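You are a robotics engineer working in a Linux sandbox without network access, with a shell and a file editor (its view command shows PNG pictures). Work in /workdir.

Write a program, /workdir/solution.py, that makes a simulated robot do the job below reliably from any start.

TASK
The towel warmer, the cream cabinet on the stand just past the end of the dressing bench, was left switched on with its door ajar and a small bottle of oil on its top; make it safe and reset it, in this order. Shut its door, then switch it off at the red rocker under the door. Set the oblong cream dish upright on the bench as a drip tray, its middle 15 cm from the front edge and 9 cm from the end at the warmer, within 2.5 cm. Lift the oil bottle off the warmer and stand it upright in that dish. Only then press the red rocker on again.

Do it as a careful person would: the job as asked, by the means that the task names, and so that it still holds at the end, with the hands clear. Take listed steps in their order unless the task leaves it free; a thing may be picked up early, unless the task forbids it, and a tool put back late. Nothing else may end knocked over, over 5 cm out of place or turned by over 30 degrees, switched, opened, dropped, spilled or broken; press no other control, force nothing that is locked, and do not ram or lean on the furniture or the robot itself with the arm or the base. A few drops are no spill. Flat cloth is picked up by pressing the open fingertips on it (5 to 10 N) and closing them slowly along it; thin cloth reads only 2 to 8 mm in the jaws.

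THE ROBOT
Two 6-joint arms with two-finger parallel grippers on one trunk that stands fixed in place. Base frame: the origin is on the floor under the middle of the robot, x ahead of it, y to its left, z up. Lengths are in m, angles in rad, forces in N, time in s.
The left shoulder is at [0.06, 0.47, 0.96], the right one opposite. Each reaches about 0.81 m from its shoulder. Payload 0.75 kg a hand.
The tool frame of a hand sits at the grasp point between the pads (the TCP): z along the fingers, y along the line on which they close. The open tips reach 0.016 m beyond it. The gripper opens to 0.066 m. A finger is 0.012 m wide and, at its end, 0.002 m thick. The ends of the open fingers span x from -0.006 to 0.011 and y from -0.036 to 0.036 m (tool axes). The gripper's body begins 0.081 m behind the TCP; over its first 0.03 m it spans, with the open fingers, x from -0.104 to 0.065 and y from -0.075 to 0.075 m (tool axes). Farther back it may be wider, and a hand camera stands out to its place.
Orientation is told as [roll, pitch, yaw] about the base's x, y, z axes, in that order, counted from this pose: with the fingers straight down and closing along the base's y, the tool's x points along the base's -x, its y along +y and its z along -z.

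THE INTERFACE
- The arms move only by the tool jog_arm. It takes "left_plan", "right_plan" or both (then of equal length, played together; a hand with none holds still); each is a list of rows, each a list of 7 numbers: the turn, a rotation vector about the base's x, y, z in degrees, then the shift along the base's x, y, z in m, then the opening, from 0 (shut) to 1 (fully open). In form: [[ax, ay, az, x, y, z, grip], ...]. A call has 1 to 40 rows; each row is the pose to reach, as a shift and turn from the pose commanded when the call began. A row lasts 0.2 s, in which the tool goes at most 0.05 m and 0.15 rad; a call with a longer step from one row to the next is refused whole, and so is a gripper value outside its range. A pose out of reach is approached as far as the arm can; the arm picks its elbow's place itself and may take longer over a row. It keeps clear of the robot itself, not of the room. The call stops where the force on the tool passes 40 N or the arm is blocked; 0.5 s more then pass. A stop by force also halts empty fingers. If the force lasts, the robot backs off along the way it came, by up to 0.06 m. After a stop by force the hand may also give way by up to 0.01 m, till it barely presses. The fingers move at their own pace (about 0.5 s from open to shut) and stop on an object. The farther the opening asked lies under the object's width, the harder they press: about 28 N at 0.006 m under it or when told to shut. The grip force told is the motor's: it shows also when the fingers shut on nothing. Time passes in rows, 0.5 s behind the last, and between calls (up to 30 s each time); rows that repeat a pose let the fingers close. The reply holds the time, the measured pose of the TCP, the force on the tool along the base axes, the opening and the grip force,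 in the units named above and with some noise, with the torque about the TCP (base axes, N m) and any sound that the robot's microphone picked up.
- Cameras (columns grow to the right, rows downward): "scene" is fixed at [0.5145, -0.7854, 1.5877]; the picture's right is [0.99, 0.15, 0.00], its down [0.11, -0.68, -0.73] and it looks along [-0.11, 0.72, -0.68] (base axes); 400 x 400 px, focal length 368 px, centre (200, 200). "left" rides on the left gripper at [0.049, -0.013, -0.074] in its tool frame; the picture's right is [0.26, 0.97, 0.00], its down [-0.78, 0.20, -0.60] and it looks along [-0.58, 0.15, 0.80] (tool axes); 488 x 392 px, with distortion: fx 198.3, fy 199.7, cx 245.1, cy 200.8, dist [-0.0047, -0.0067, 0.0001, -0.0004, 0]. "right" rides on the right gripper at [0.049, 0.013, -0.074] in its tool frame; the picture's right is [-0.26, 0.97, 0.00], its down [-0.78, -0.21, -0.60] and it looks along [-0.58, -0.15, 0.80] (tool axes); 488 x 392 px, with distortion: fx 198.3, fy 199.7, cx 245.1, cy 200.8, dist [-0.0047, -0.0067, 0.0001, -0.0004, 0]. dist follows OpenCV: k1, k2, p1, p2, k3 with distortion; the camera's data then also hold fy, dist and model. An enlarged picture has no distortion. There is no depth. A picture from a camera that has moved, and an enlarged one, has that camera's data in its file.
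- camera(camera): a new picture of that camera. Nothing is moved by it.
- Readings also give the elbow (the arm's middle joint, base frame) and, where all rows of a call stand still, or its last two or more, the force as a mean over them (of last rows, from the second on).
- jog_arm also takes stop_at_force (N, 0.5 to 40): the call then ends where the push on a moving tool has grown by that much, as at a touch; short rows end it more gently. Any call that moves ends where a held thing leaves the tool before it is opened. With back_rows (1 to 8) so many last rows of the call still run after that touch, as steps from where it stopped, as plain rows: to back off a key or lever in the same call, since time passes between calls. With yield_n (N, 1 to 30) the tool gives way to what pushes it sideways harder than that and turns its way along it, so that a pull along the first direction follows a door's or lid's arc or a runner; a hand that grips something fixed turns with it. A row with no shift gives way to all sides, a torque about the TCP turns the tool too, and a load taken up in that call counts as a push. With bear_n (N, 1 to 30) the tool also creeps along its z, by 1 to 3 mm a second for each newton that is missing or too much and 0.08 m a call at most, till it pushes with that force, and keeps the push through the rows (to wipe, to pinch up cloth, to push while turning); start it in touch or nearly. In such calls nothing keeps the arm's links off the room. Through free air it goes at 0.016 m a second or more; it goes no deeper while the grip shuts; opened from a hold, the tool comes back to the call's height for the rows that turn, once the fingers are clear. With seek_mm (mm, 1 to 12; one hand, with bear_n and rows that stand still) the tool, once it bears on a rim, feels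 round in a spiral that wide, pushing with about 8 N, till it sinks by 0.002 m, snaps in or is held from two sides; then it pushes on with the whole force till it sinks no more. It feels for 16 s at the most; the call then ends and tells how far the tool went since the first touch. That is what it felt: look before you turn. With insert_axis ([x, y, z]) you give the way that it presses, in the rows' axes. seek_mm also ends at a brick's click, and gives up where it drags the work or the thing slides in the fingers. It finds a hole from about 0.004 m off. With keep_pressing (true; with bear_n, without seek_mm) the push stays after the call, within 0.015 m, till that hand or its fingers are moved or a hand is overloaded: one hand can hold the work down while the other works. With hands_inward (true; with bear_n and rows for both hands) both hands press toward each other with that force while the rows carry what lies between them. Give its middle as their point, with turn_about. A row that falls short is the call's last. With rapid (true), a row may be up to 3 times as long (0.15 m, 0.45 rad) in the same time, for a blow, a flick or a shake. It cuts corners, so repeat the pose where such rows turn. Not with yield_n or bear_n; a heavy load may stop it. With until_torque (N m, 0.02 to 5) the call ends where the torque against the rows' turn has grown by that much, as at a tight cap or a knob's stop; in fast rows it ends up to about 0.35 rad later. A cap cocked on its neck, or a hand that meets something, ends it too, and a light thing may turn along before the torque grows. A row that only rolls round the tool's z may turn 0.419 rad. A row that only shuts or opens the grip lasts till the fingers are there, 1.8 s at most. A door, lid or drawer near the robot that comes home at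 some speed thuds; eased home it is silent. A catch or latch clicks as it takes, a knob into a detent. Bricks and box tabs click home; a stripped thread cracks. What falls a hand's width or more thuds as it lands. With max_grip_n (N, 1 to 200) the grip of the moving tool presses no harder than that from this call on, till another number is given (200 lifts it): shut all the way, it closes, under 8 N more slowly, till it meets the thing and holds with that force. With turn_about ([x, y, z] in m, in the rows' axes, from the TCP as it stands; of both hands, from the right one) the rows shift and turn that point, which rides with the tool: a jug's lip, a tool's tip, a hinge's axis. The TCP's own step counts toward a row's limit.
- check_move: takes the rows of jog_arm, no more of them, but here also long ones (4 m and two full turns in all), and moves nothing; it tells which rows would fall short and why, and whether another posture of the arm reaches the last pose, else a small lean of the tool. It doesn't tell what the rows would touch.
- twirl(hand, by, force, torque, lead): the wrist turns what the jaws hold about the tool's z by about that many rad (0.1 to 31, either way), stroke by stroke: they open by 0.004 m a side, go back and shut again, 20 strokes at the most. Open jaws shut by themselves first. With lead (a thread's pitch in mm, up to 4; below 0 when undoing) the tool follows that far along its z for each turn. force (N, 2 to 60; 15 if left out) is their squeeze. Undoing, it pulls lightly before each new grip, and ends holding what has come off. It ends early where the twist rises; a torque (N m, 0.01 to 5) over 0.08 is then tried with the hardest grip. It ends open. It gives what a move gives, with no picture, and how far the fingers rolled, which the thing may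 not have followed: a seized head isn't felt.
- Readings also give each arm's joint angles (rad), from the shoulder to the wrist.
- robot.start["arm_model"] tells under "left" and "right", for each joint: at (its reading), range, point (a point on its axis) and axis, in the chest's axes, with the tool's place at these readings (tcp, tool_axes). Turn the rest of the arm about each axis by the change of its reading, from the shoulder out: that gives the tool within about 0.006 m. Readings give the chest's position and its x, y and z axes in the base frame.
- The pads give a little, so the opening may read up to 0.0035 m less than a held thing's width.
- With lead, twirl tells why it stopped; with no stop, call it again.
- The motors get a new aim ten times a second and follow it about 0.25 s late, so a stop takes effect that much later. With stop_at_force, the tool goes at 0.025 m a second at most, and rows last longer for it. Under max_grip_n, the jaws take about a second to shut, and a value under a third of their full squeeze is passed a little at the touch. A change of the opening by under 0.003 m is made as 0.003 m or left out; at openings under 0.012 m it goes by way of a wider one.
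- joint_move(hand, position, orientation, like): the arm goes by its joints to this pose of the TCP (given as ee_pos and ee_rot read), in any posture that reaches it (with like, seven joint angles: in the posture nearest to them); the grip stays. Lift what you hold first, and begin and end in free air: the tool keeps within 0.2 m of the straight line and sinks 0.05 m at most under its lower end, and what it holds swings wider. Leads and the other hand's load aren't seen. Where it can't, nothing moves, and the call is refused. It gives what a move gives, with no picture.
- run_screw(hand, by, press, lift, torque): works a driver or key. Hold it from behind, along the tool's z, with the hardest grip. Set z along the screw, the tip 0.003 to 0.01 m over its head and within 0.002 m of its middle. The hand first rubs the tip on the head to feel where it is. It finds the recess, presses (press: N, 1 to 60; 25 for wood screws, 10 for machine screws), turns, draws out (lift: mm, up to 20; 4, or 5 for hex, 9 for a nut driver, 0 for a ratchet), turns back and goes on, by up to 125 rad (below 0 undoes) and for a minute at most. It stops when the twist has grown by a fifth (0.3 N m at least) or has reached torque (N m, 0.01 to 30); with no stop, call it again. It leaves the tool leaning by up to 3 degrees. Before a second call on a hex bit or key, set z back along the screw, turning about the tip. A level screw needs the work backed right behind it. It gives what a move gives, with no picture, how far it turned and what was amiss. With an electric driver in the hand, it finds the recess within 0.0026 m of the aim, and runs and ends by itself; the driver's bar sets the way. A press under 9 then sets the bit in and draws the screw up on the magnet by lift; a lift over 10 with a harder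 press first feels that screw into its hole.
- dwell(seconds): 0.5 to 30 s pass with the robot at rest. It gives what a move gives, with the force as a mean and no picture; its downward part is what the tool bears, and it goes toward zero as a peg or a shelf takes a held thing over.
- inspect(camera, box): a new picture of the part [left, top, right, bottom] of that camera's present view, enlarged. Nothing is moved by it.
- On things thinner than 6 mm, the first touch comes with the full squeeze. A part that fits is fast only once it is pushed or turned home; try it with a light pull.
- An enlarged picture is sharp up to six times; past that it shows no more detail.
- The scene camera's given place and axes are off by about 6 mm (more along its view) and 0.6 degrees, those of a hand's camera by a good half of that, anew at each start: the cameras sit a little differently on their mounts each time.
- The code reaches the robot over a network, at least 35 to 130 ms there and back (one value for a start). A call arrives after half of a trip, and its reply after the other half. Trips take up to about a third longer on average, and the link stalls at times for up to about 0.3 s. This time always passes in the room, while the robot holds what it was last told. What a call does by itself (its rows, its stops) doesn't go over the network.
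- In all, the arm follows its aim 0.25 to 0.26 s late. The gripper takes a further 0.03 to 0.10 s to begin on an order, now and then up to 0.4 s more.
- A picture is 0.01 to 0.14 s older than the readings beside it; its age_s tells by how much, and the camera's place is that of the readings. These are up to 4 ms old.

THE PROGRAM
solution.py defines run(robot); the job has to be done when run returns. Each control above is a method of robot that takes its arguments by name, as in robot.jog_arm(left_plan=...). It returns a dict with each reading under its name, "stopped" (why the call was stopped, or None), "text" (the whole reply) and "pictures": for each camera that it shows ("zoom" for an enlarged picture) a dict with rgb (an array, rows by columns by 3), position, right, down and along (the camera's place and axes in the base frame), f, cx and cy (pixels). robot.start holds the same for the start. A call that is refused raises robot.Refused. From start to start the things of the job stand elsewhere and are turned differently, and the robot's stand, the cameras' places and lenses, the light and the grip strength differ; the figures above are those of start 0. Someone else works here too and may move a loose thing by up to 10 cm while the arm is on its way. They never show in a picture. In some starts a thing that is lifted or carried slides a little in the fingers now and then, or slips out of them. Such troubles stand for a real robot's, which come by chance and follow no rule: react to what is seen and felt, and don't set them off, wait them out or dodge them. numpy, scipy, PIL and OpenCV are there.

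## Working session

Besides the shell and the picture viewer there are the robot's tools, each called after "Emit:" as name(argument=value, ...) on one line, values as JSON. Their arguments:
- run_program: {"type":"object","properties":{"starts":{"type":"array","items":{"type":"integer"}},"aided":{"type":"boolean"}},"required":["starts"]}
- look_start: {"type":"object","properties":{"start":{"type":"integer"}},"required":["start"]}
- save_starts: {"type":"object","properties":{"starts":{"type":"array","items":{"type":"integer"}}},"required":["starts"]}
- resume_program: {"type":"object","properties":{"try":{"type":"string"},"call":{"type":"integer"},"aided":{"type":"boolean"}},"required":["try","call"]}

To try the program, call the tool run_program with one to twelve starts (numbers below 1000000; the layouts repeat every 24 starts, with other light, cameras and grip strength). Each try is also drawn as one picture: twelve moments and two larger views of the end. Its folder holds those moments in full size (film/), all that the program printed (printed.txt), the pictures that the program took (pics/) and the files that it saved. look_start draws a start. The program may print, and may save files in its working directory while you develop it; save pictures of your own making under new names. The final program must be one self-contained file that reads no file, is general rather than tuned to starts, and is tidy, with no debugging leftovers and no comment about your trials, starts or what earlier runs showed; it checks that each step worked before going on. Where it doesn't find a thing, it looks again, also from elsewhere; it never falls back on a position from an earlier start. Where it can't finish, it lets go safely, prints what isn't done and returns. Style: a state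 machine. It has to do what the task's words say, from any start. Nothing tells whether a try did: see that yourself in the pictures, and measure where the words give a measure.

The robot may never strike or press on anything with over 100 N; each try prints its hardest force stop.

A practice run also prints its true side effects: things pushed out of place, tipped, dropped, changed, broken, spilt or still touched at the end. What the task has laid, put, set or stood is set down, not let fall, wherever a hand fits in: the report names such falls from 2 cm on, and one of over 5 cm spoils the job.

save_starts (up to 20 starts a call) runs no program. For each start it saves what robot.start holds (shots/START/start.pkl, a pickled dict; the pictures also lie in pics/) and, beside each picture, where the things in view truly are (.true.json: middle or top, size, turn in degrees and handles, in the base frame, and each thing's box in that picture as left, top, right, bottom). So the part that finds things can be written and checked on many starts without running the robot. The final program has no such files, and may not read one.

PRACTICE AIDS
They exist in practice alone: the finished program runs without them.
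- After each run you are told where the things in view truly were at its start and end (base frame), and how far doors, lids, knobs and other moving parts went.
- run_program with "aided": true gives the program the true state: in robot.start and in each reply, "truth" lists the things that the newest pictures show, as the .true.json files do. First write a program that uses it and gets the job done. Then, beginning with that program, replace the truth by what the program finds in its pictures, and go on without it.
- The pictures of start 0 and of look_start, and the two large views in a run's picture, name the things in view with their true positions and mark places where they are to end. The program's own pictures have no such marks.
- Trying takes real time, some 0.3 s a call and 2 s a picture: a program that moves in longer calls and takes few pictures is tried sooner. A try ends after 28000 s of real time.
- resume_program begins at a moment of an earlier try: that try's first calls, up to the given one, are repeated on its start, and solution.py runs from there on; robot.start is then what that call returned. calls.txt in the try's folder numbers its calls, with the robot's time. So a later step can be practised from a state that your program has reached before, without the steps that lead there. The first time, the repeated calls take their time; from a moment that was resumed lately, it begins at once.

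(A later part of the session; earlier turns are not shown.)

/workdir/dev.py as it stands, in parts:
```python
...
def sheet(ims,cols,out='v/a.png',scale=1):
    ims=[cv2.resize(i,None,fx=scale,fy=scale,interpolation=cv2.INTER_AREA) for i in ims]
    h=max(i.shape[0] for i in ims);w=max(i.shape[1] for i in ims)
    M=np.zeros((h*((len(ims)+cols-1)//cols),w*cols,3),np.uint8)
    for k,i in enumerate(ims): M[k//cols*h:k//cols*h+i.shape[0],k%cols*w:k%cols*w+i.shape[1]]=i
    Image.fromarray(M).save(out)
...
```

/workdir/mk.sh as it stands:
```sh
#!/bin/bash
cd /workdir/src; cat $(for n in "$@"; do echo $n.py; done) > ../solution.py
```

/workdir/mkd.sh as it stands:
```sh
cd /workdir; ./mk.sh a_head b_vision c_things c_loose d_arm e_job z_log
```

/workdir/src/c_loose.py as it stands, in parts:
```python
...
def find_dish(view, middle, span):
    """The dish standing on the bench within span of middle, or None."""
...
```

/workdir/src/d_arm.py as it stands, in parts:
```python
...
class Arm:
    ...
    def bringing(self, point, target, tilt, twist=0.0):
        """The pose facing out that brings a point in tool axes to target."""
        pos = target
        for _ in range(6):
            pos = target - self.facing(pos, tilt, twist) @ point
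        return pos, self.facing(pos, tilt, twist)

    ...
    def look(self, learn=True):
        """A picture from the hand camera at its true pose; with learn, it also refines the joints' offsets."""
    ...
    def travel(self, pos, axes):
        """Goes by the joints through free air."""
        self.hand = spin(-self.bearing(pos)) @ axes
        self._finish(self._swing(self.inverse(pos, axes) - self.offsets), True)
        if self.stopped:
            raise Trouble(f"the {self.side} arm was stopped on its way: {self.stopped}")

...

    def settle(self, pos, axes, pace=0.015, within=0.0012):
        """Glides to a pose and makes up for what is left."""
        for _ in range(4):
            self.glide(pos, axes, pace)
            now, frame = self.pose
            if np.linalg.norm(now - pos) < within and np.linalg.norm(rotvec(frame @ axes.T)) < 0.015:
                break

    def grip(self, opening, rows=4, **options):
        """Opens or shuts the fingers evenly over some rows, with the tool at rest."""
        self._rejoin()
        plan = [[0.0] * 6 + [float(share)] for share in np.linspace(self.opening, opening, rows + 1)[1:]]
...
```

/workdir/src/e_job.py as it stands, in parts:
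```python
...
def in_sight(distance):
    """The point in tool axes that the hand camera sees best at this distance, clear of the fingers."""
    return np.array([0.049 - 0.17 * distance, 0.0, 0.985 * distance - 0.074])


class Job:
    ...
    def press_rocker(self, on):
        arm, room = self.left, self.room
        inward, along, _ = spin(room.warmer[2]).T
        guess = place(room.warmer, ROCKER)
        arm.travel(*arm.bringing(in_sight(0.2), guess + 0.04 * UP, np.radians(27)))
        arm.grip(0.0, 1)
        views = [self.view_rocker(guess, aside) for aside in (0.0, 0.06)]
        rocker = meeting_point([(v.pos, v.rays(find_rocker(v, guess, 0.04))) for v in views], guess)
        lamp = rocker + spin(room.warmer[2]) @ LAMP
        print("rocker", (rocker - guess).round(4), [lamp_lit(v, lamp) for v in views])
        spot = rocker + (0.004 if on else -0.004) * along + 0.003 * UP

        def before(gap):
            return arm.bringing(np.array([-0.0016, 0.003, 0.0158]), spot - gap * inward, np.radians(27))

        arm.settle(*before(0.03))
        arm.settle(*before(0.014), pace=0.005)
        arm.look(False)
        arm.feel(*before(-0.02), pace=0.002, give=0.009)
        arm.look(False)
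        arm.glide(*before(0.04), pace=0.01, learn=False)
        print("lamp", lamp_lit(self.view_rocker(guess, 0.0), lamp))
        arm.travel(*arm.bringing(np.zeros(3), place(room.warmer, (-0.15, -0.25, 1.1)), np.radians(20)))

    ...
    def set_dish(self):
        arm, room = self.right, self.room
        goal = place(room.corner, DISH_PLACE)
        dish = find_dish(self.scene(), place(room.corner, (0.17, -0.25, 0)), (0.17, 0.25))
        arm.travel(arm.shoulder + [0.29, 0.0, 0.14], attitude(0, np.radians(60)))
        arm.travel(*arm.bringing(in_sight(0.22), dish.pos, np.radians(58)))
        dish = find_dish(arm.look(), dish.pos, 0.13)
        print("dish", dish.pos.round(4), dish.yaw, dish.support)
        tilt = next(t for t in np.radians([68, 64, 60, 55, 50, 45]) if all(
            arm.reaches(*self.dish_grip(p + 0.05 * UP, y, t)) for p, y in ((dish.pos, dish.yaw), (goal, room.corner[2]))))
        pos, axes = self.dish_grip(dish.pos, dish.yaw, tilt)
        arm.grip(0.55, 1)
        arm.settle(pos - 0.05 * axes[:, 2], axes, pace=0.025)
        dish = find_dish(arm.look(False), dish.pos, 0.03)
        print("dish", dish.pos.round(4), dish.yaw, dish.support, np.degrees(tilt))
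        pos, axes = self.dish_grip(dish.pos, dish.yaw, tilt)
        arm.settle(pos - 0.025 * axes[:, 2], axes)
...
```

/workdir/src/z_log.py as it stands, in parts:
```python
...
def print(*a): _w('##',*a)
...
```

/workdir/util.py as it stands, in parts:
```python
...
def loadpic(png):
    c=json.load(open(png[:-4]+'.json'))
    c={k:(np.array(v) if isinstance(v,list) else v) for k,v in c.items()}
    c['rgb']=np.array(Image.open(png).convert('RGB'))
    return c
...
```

View /workdir/start0/pics/000_scene.png

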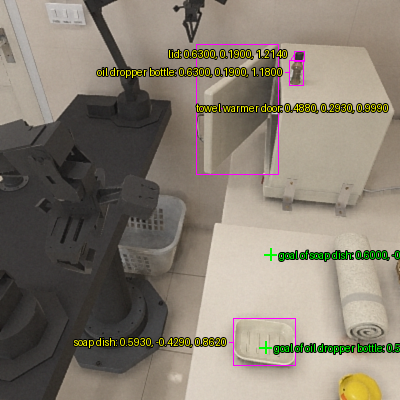

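```bash
cd /workdir && ls runs/010_start19 runs/010_start19/pics && grep -v truth runs/010_start19/log.txt && cat runs/010_start19/calls.txt | head -60; cat util.py
```

```text
runs/010_start19:
calls.txt
film
film.png
log.pkl
log.txt
pics
printed.txt
solution.py

runs/010_start19/pics:
000_left.json
000_left.png
000_right.json
000_right.png
000_scene.json
000_scene.png
002_scene.json
002_scene.png
003_zoom.json
003_zoom.png
004_zoom.json
004_zoom.png
005_zoom.json
005_zoom.png
006_zoom.json
006_zoom.png
010_left.json
010_left.png
018_scene.json
018_scene.png
019_zoom.json
019_zoom.png
020_zoom.json
020_zoom.png
021_zoom.json
021_zoom.png
022_zoom.json
022_zoom.png
026_left.json
026_left.png
029_left.json
029_left.png
036_left.json
036_left.png
047_left.json
047_left.png
050_left.json
050_left.png
053_scene.json
053_scene.png
054_zoom.json
054_zoom.png
055_zoom.json
055_zoom.png
056_zoom.json
056_zoom.png
057_zoom.json
057_zoom.png
060_right.json
060_right.png
065_right.json
065_right.png
[1] t=2.1 r travel p=[ 0.1675 -0.6831  1.1637] err=[-1.4  0.9  3.6] rot=1.0 w=0.066 F=[3.1, -2.7, -2.1] 
[7] t=6.9 l travel p=[0.34   0.3204 1.0689] err=[-0.6  0.9 -0.3] rot=0.7 w=0.066 F=[10.6, -6.2, 5.2] 
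[8] t=8.5 l grip p=[0.3398 0.3201 1.0681]  w=0.0 F=[10.5, -3.9, 5.9] 
[9] look left off=[ 0.6 -0.1 -0.1 -4.8 -0.3 -3.9]
[10] t=10.7 l glide p=[0.3872 0.2997 1.0684] err=[ 1.2  1.3 -0.8] rot=0.8 w=0.0 F=[-9.2, 7.0, -3.6] 
[11] t=12.1 l glide p=[0.4151 0.2873 1.0689] err=[ 0.4  0.4 -0.2] rot=0.5 w=0.0 F=[-11.0, 3.7, -3.6] 
[12] t=13.5 l glide p=[0.4451 0.2797 1.0699] err=[0.6 1.  0.7] rot=0.4 w=0.0 F=[-11.2, 5.8, -3.9] 
[13] t=14.8 l glide p=[0.4755 0.2735 1.07  ] err=[ 0.6 -0.4  0.9] rot=0.8 w=0.0 F=[-11.4, 5.9, -4.1] 
[14] t=15.6 l _play p=[0.479  0.2743 1.0694] err=[-3.2  0.5 -6.4] w=0.0 F=[-12.0, 6.7, -5.0]  heard: click
[14] t=15.6 l feel p=[0.479  0.2743 1.0694] err=[-60.    2.    0.3] rot=2.7 w=0.0 F=[-12.0, 6.7, -5.0]  heard: click
[15] t=16.9 l glide p=[0.4201 0.2738 1.0675] err=[ 0.5  0.2 -1.6] rot=0.4 w=0.0 F=[13.1, -6.9, 0.8] 
## door 0.005488509140599157
[21] t=19.2 l travel p=[0.4387 0.2339 0.9434] err=[-0.2  0.3  0.2] rot=0.7 w=0.0 F=[1.7, -0.7, 8.7] 
[22] t=20.4 l grip p=[0.4379 0.2334 0.9423]  w=0.0 F=[2.2, -1.4, 7.9] 
[23] t=21.6 l glide p=[0.4583 0.2235 0.8815] err=[0.9 1.4 0.6] rot=0.8 w=0.0 F=[-8.8, 6.2, 6.8] 
[24] look left off=[ 0.5 -0.1 -0.1 -4.8 -0.3 -4. ]
[25] t=22.7 l glide p=[0.4266 0.1845 0.8809] err=[ 1.3  2.4 -0. ] rot=0.5 w=0.0 F=[10.3, -6.9, -11.0] 
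[26] look left off=[ 0.5 -0.1 -0.1 -4.8 -0.3 -4. ]
## rocker [ 0.0011 -0.0155  0.0003] [np.True_, np.True_]
[27] t=24.4 l glide p=[0.4832 0.1643 0.8428] err=[-0.2 -1.6 -0.3] rot=0.3 w=0.0 F=[-11.3, 5.8, 5.9] 
[28] t=25.1 l glide p=[0.4834 0.1674 0.8403] err=[ 0.   1.5 -2.7] rot=0.5 w=0.0 F=[9.1, -8.0, -13.1] 
[29] t=25.9 l glide p=[0.4818 0.1641 0.8436] err=[-1.6 -1.8  0.5] rot=0.6 w=0.0 F=[10.9, -8.1, -11.0] 
[30] t=26.7 l glide p=[0.4818 0.1637 0.8455] err=[-1.6 -2.2  2.4] rot=1.0 w=0.0 F=[2.9, -3.5, 6.6] 
[31] t=28.0 l glide p=[0.4995 0.1661 0.842 ] err=[ 0.2  0.4 -1.1] rot=0.2 w=0.0 F=[-10.3, 7.4, 5.5] 
[32] look left off=[ 0.5 -0.1 -0.1 -4.8 -0.3 -4. ]
[33] t=28.9 l _play p=[0.5008 0.1663 0.8419] err=[-5.3  1.5 -6.2] w=0.0 F=[-9.7, 6.3, 6.7] 
[34] t=29.6 l _play p=[0.5031 0.1664 0.8416] err=[-5.1  1.7 -6.8] w=0.0 F=[-11.1, 6.0, 6.1] 
[35] t=30.4 l _play p=[0.5052 0.1663 0.8418] err=[-4.9  1.6 -6.7] w=0.0 F=[-10.5, 6.7, 4.8] 
[36] t=31.1 l _play p=[0.5061 0.1659 0.8413] err=[-6.   1.3 -7.3] w=0.0 F=[-12.9, 6.8, 5.1] 
[37] t=31.9 l _play p=[0.5066 0.1647 0.8404] err=[-7.5  0.1 -8.2] w=0.0 F=[-17.1, 9.1, 6.0] 
[38] t=32.7 l _play p=[0.5074 0.1649 0.8398] err=[-8.7  0.4 -8.9] w=0.0 F=[-19.2, 9.3, 6.0] 
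[39] t=33.4 l _play p=[0.5077 0.164  0.8385] err=[-10.4  -0.5 -10.4] w=0.0 F=[-20.2, 11.5, 8.0] 
[40] t=34.2 l _play p=[0.5075 0.1639 0.8366] err=[-12.6  -0.5 -12.4] w=0.0 F=[-24.8, 11.2, 7.5] 
[41] t=34.9 l _play p=[0.5082 0.1625 0.8361] err=[-13.8  -1.9 -13. ] w=0.0 F=[-29.3, 12.6, 8.2] 
[41] t=34.9 l feel p=[0.5082 0.1625 0.8361] err=[-24.9  -2.7  -7. ] rot=2.1 w=0.0 F=[-29.3, 12.6, 8.2] 
[42] look left off=[ 0.5 -0.1 -0.1 -4.8 -0.3 -4. ]
[43] t=36.4 l glide p=[0.474  0.1657 0.8426] err=[ 0.5 -0.4 -0.5] rot=0.8 w=0.0 F=[12.3, -7.4, -10.7] 
[44] t=37.5 l glide p=[0.4588 0.2209 0.8822] err=[ 1.4 -1.1  1.3] rot=0.6 w=0.0 F=[9.0, -6.5, -10.7] 
[45] look left off=[ 0.5 -0.1 -0.1 -4.8 -0.4 -4. ]
## lamp True
[46] t=39.4 l travel p=[0.3608 0.2892 1.101 ] err=[-0.3  2.   1. ] rot=0.7 w=0.0 F=[10.6, -7.4, 2.5] 
[52] t=42.7 r travel p=[ 0.3506 -0.4695  1.099 ] err=[ 0.5  0.6 -1.1] rot=0.7 w=0.066 F=[9.9, -2.3, 7.6] 
[53] t=44.0 r travel p=[ 0.4386 -0.3343  0.9732] err=[-1.5  0.5 -0.8] rot=0.3 w=0.066 F=[1.2, 0.0, 6.6] 
[54] look right off=[ 0.5  0.2  0.2 -0.   0.7 -2.3]
## dish [ 0.4974 -0.3088  0.8483] 0.006258644602268244 0.9411764705882353
[55] t=46.1 r grip p=[ 0.4386 -0.3325  0.9721]  w=0.036 F=[2.8, -0.1, 7.2] 
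[56] t=47.6 r glide p=[ 0.476  -0.3639  0.9169] err=[-2.5 -1.9 -2. ] rot=0.6 w=0.036 F=[-14.2, -1.9, -2.6] 
[57] t=48.4 r glide p=[ 0.4786 -0.3619  0.9178] err=[ 0.1  0.1 -1.1] rot=0.5 w=0.036 F=[-13.2, -3.1, -1.4] 
[58] look right off=[ 0.5  0.2  0.2 -0.   0.7 -2.3]
Traceback (most recent call last):
  File "solution.py", line 1036, in run
    try: _run(_R(robot))
         ~~~~^^^^^^^^^^^
  File "solution.py", line 994, in run
    state = states[state]()
  File "solution.py", line 896, in set_dish
    print("dish", dish.pos.round(4), dish.yaw, dish.support, np.degrees(tilt))
                  ^^^^^^^^
AttributeError: 'NoneType' object has no attribute 'pos'

1 2.1 s joint_move
2 2.1 s camera
3 2.2 s inspect
4 2.2 s inspect
5 2.3 s inspect
6 2.4 s inspect
7 6.9 s joint_move
8 8.5 s jog_arm
9 8.6 s camera
10 10.7 s jog_arm
11 12.1 s jog_arm
12 13.5 s jog_arm
13 14.8 s jog_arm
14 15.6 s jog_arm
15 16.9 s jog_arm
16 17.0 s camera
17 17.1 s inspect
18 17.1 s inspect
19 17.2 s inspect
20 17.3 s inspect
21 19.2 s joint_move
22 20.4 s jog_arm
23 21.6 s jog_arm
24 21.7 s camera
25 22.7 s jog_arm
26 22.8 s camera
27 24.4 s jog_arm
28 25.1 s jog_arm
29 25.9 s jog_arm
30 26.7 s jog_arm
31 28.0 s jog_arm
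32 28.1 s camera
33 28.9 s jog_arm
34 29.6 s jog_arm
35 30.4 s jog_arm
36 31.1 s jog_arm
37 31.9 s jog_arm
38 32.7 s jog_arm
39 33.4 s jog_arm
40 34.2 s jog_arm
41 34.9 s jog_arm
42 35.0 s camera
43 36.4 s jog_arm
44 37.5 s jog_arm
45 37.6 s camera
46 39.4 s joint_move
47 39.5 s camera
48 39.5 s inspect
49 39.6 s inspect
50 39.6 s inspect
51 39.7 s inspect
52 42.7 s joint_move
53 44.0 s joint_move
54 44.1 s camera
55 46.1 s jog_arm
56 47.6 s jog_arm
57 48.4 s jog_arm
58 48.5 s camera
import json,pickle,numpy as np,cv2
from PIL import Image
np.set_printoptions(precision=4,suppress=True,linewidth=200)
def loadpic(png):
    c=json.load(open(png[:-4]+'.json'))
    c={k:(np.array(v) if isinstance(v,list) else v) for k,v in c.items()}
    c['rgb']=np.array(Image.open(png).convert('RGB'))
    return c
def proj(c,P):
    P=np.atleast_2d(P)-c['position']
    x,y,z=P@c['right'],P@c['down'],P@c['along']
    x=x/z;y=y/z
    if 'dist' in c:
        k1,k2,p1,p2,k3=c['dist'];r2=x*x+y*y;s=1+k1*r2+k2*r2*r2
        x,y=x*s,y*s
    return np.c_[c['cx']+c['f']*x,c['cy']+c.get('fy',c['f'])*y]
def ray(c,uv):
    uv=np.atleast_2d(uv).astype(float)
    x=(uv[:,0]-c['cx'])/c['f'];y=(uv[:,1]-c['cy'])/c.get('fy',c['f'])
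    return x[:,None]*c['right']+y[:,None]*c['down']+c['along']
def onz(c,uv,z):
    d=ray(c,uv);t=(z-c['position'][2])/d[:,2]
    return c['position']+t[:,None]*d
def truth(i,cam='scene'):
    return {x['name']:x for x in json.load(open(f'shots/{i}/pics/000_{cam}.true.json'))['things']}
def start(i): return pickle.load(open(f'shots/{i}/start.pkl','rb'))
import glob
def mosaic(d,first=1):
    fs=sorted(glob.glob(d+'/pics/*_zoom.png'))[first-1:first+3]
    ps=[loadpic(f) for f in fs]
    c=dict(ps[0]);c['rgb']=np.vstack([np.hstack([ps[0]['rgb'],ps[1]['rgb']]),np.hstack([ps[2]['rgb'],ps[3]['rgb']])])
    return c
def layout(i):
    t=truth(i%24);return np.array(t['towel warmer door']['pivot'][:2]),np.array(t['soap dish']['centre'])
```

```bash
cd /workdir && python3 -c "
from dev import *
ims=[]
for n in ('026','029','036','047'):
    im=loadpic(f'runs/010_start19/pics/{n}_left.png')['rgb']
    ims.append(cv2.resize(im,None,fx=1.6,fy=1.6,interpolation=cv2.INTER_CUBIC))
sheet(ims,2)
"; grep -n "truth" runs/010_start19/log.txt | head -30
```

```text
1:   truth [('oap dish', [0.501, -0.315, 0.862], 0), ('r bottle', [0.58, 0.24, 1.18], 0)]
3:   truth [('oap dish', [0.501, -0.315, 0.862], 0), ('r bottle', [0.58, 0.24, 1.18], 0)]
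4:   truth [('oap dish', [0.501, -0.315, 0.862], 0), ('r bottle', [0.58, 0.24, 1.18], 0)]
5:   truth [('r switch', [0.528, 0.18, 0.834], 7.0), ('oap dish', [0.501, -0.315, 0.862], 0), ('r bottle', [0.58, 0.24, 1.18], 0)]
6:   truth [('oap dish', [0.501, -0.315, 0.862], 0), ('r bottle', [0.58, 0.24, 1.18], 0)]
7:   truth [('oap dish', [0.501, -0.315, 0.862], 0), ('r bottle', [0.58, 0.24, 1.18], 0)]
8:   truth [('oap dish', [0.501, -0.315, 0.862], 0), ('r bottle', [0.58, 0.24, 1.18], 0)]
10:   truth [('oap dish', [0.501, -0.315, 0.862], 0), ('r bottle', [0.58, 0.24, 1.18], 0)]
12:   truth [('oap dish', [0.501, -0.315, 0.862], 0), ('r bottle', [0.58, 0.24, 1.18], 0)]
14:   truth [('oap dish', [0.501, -0.315, 0.862], 0), ('r bottle', [0.58, 0.24, 1.18], 0)]
16:   truth [('oap dish', [0.501, -0.315, 0.862], 0), ('r bottle', [0.58, 0.24, 1.18], 0)]
18:   truth [('oap dish', [0.501, -0.315, 0.862], 0), ('r bottle', [0.58, 0.24, 1.18], 0)]
20:   truth [('oap dish', [0.501, -0.315, 0.862], 0), ('r bottle', [0.58, 0.24, 1.18], 0)]
22:   truth [('oap dish', [0.501, -0.315, 0.862], 0), ('r bottle', [0.58, 0.24, 1.18], 0)]
25:   truth [('oap dish', [0.501, -0.315, 0.862], 0), ('r bottle', [0.58, 0.24, 1.18], 0)]
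27:   truth [('oap dish', [0.501, -0.315, 0.862], 0), ('r bottle', [0.58, 0.24, 1.18], 0)]
28:   truth [('oap dish', [0.501, -0.315, 0.862], 0), ('r bottle', [0.58, 0.24, 1.18], 0)]
29:   truth [('oap dish', [0.501, -0.315, 0.862], 0), ('r bottle', [0.58, 0.24, 1.18], 0)]
30:   truth [('oap dish', [0.501, -0.315, 0.862], 0), ('r bottle', [0.58, 0.24, 1.18], 0)]
31:   truth [('oap dish', [0.501, -0.315, 0.862], 0), ('r bottle', [0.58, 0.24, 1.18], 0)]
33:   truth [('oap dish', [0.501, -0.315, 0.862], 0), ('r bottle', [0.58, 0.24, 1.18], 0)]
35:   truth [('oap dish', [0.501, -0.315, 0.862], 0), ('r bottle', [0.58, 0.24, 1.18], 0)]
37:   truth [('oap dish', [0.501, -0.315, 0.862], 0), ('r bottle', [0.58, 0.24, 1.18], 0)]
39:   truth [('r switch', [0.528, 0.18, 0.834], 7.0), ('oap dish', [0.501, -0.315, 0.862], 0), ('r bottle', [0.58, 0.24, 1.18], 0)]
41:   truth [('r switch', [0.528, 0.18, 0.834], 7.0), ('oap dish', [0.501, -0.315, 0.862], 0), ('r bottle', [0.58, 0.24, 1.18], 0)]
43:   truth [('r switch', [0.528, 0.18, 0.834], 7.0), ('oap dish', [0.501, -0.315, 0.862], 0), ('r bottle', [0.58, 0.24, 1.18], 0)]
46:   truth [('r switch', [0.528, 0.18, 0.834], 7.0), ('oap dish', [0.501, -0.315, 0.862], 0), ('r bottle', [0.58, 0.24, 1.18], 0)]
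48:   truth [('r switch', [0.528, 0.18, 0.834], 7.0), ('oap dish', [0.501, -0.315, 0.862], 0), ('r bottle', [0.58, 0.24, 1.18], 0)]
50:   truth [('r switch', [0.528, 0.18, 0.834], 7.0), ('oap dish', [0.501, -0.315, 0.862], 0), ('r bottle', [0.58, 0.24, 1.18], 0)]
52:   truth [('r switch', [0.528, 0.18, 0.834], 7.0), ('oap dish', [0.501, -0.315, 0.862], 0), ('r bottle', [0.58, 0.24, 1.18], 0)]
```

View /workdir/v/a.png

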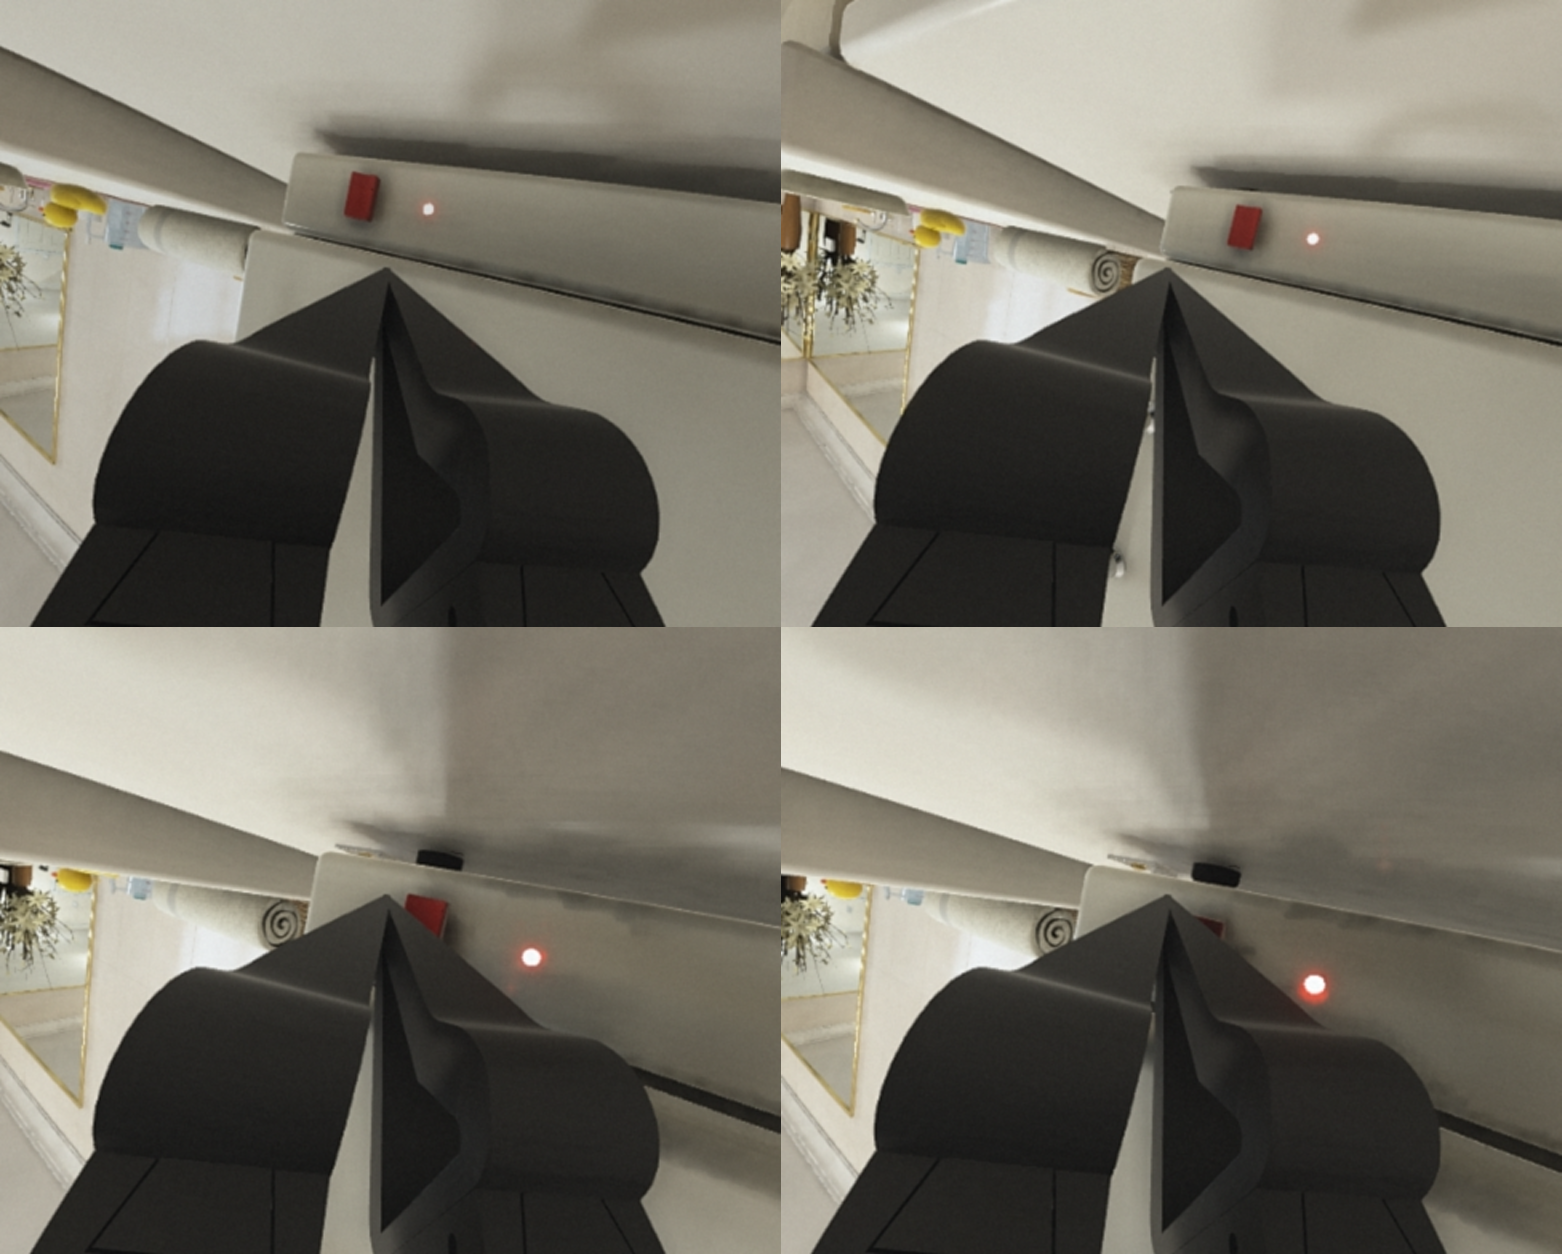

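```bash
cd /workdir && python3 - <<'E'
import re
s=open('src/d_arm.py').read()
s=s.replace('''    def settle(self, pos, axes, pace=0.015, within=0.0012):
        """Glides to a pose and makes up for what is left."""
        for _ in range(4):''','''    def settle(self, pos, axes, pace=0.015, within=0.003):
        """Glides to a pose and makes up for what is left."""
        for _ in range(2):''').replace("< 0.015:\n                break","< 0.025:\n                break")
open('src/d_arm.py','w').write(s)
s=open('src/e_job.py').read()
s=s.replace("(0.004 if on else -0.004)","(-0.004 if on else 0.004)")
s=s.replace('''        arm.travel(*arm.bringing(in_sight(0.22), dish.pos, np.radians(58)))
        dish = find_dish(arm.look(), dish.pos, 0.13)
        print("dish", dish.pos.round(4), dish.yaw, dish.support)
''','''        for _ in range(4):
            arm.travel(*arm.bringing(in_sight(0.22), dish.pos, np.radians(58)))
            first = find_dish(arm.look(), dish.pos, 0.13)
            self.robot.dwell(seconds=2.0)
            dish = find_dish(arm.look(False), dish.pos, 0.13)
            print("dish", dish.pos.round(4), dish.yaw, dish.support)
            if first and np.linalg.norm(first.pos - dish.pos) < 0.003:
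                break
''')
open('src/e_job.py','w').write(s)
E
./mkd.sh
```

```text
(no output)
```

Emit:
run_program(starts=[19,2,7], aided=true)

```text
start 19: the program ran to its end; ended at 169 s after 159 calls; force stops 0; side effects: none; picture: runs/011_start19/film.png
truly, at the start (base frame, m): towel warmer door middle [0.438, 0.343, 0.999], turned to 25.0 degrees (shut 0.0, open 110.0); soap dish middle [0.501, -0.315, 0.862], turned 180.0 degrees; dressing bench top top [0.79, -0.81, 0.85], turned -180.0 degrees; oil dropper bottle middle [0.58, 0.24, 1.18], turned 180.0 degrees; lid middle [0.58, 0.24, 1.214], turned -180.0 degrees
truly, at the end (base frame, m): towel warmer door middle [0.527, 0.329, 0.999], turned to -0.0 degrees (shut 0.0, open 110.0); towel warmer switch middle [0.528, 0.18, 0.834], turned to -7.0 degrees (shut -7.0, open 7.0); soap dish middle [0.552, -0.137, 0.862], turned -180.0 degrees; oil dropper bottle middle [0.551, -0.134, 0.899], turned 140.0 degrees; rubber duck middle [0.672, -0.46, 0.888], turned -140.0 degrees; lid middle [0.551, -0.134, 0.934], turned 140.0 degrees
truly, parts that move: towel warmer door turns from 0 (shut) to 110 (open) degrees: 25 at the start, 0 to 25 on the way, -0 at the end; towel warmer switch turns from -7 (shut) to 7 (open) degrees: 7 at the start, -7 to 7 on the way, -7 at the end; bench top left drawer slides from 0 (shut) to 430 (open) mm: 0 at the start, 0 to 0 on the way, 0 at the end

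start 2: the program ran to its end; ended at 74 s after 80 calls; force stops 0; side effects: none; picture: runs/011_start2/film.png
truly, at the start (base frame, m): towel warmer door middle [0.488, 0.293, 0.999], turned to 25.0 degrees (shut 0.0, open 110.0); soap dish middle [0.537, -0.203, 0.862], turned 180.0 degrees; dressing bench top top [0.84, -0.86, 0.85], turned -180.0 degrees; oil dropper bottle middle [0.63, 0.19, 1.18], turned 180.0 degrees; lid middle [0.63, 0.19, 1.214], turned -180.0 degrees
truly, at the end (base frame, m): towel warmer door middle [0.577, 0.279, 0.999], turned to -0.0 degrees (shut 0.0, open 110.0); towel warmer switch middle [0.578, 0.13, 0.834], turned to -7.0 degrees (shut -7.0, open 7.0); soap dish middle [0.515, -0.274, 0.862], turned -172.0 degrees; oil dropper bottle middle [0.63, 0.19, 1.18], turned 180.0 degrees; lid middle [0.63, 0.19, 1.214], turned -180.0 degrees; cream rolled towel middle [0.8, -0.27, 0.893], turned -90.0 degrees; rubber duck middle [0.838, -0.51, 0.888], turned -140.0 degrees
truly, parts that move: towel warmer door turns from 0 (shut) to 110 (open) degrees: 25 at the start, 0 to 25 on the way, -0 at the end; towel warmer switch turns from -7 (shut) to 7 (open) degrees: 7 at the start, -7 to 7 on the way, -7 at the end; bench top left drawer slides from 0 (shut) to 430 (open) mm: 0 at the start, 0 to 0 on the way, 0 at the end
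EXC AttributeError: 'NoneType' object has no attribute 'pos'

start 7: the program ran to its end; ended at 175 s after 165 calls; force stops 1, the hardest at 40 N; side effects: none; picture: runs/011_start7/film.png
truly, at the start (base frame, m): towel warmer door middle [0.438, 0.443, 0.999], turned to 25.0 degrees (shut 0.0, open 110.0); soap dish middle [0.622, -0.184, 0.862], turned 180.0 degrees; dressing bench top top [0.79, -0.71, 0.85], turned -180.0 degrees; oil dropper bottle middle [0.58, 0.34, 1.18], turned 180.0 degrees; lid middle [0.58, 0.34, 1.214], turned -180.0 degrees
truly, at the end (base frame, m): towel warmer door middle [0.527, 0.429, 0.999], turned to 0.0 degrees (shut 0.0, open 110.0); towel warmer switch middle [0.528, 0.28, 0.834], turned to -7.0 degrees (shut -7.0, open 7.0); soap dish middle [0.539, -0.029, 0.862], turned -179.0 degrees; dressing bench top top [0.79, -0.71, 0.85], turned -180.0 degrees; oil dropper bottle middle [0.54, -0.031, 0.899], turned 140.0 degrees
truly, parts that move: towel warmer door turns from 0 (shut) to 110 (open) degrees: 25 at the start, 0 to 25 on the way, 0 at the end; towel warmer switch turns from -7 (shut) to 7 (open) degrees: 7 at the start, -7 to 7 on the way, -7 at the end; bench top left drawer slides from 0 (shut) to 430 (open) mm: 0 at the start, 0 to 0 on the way, 0 at the end
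```

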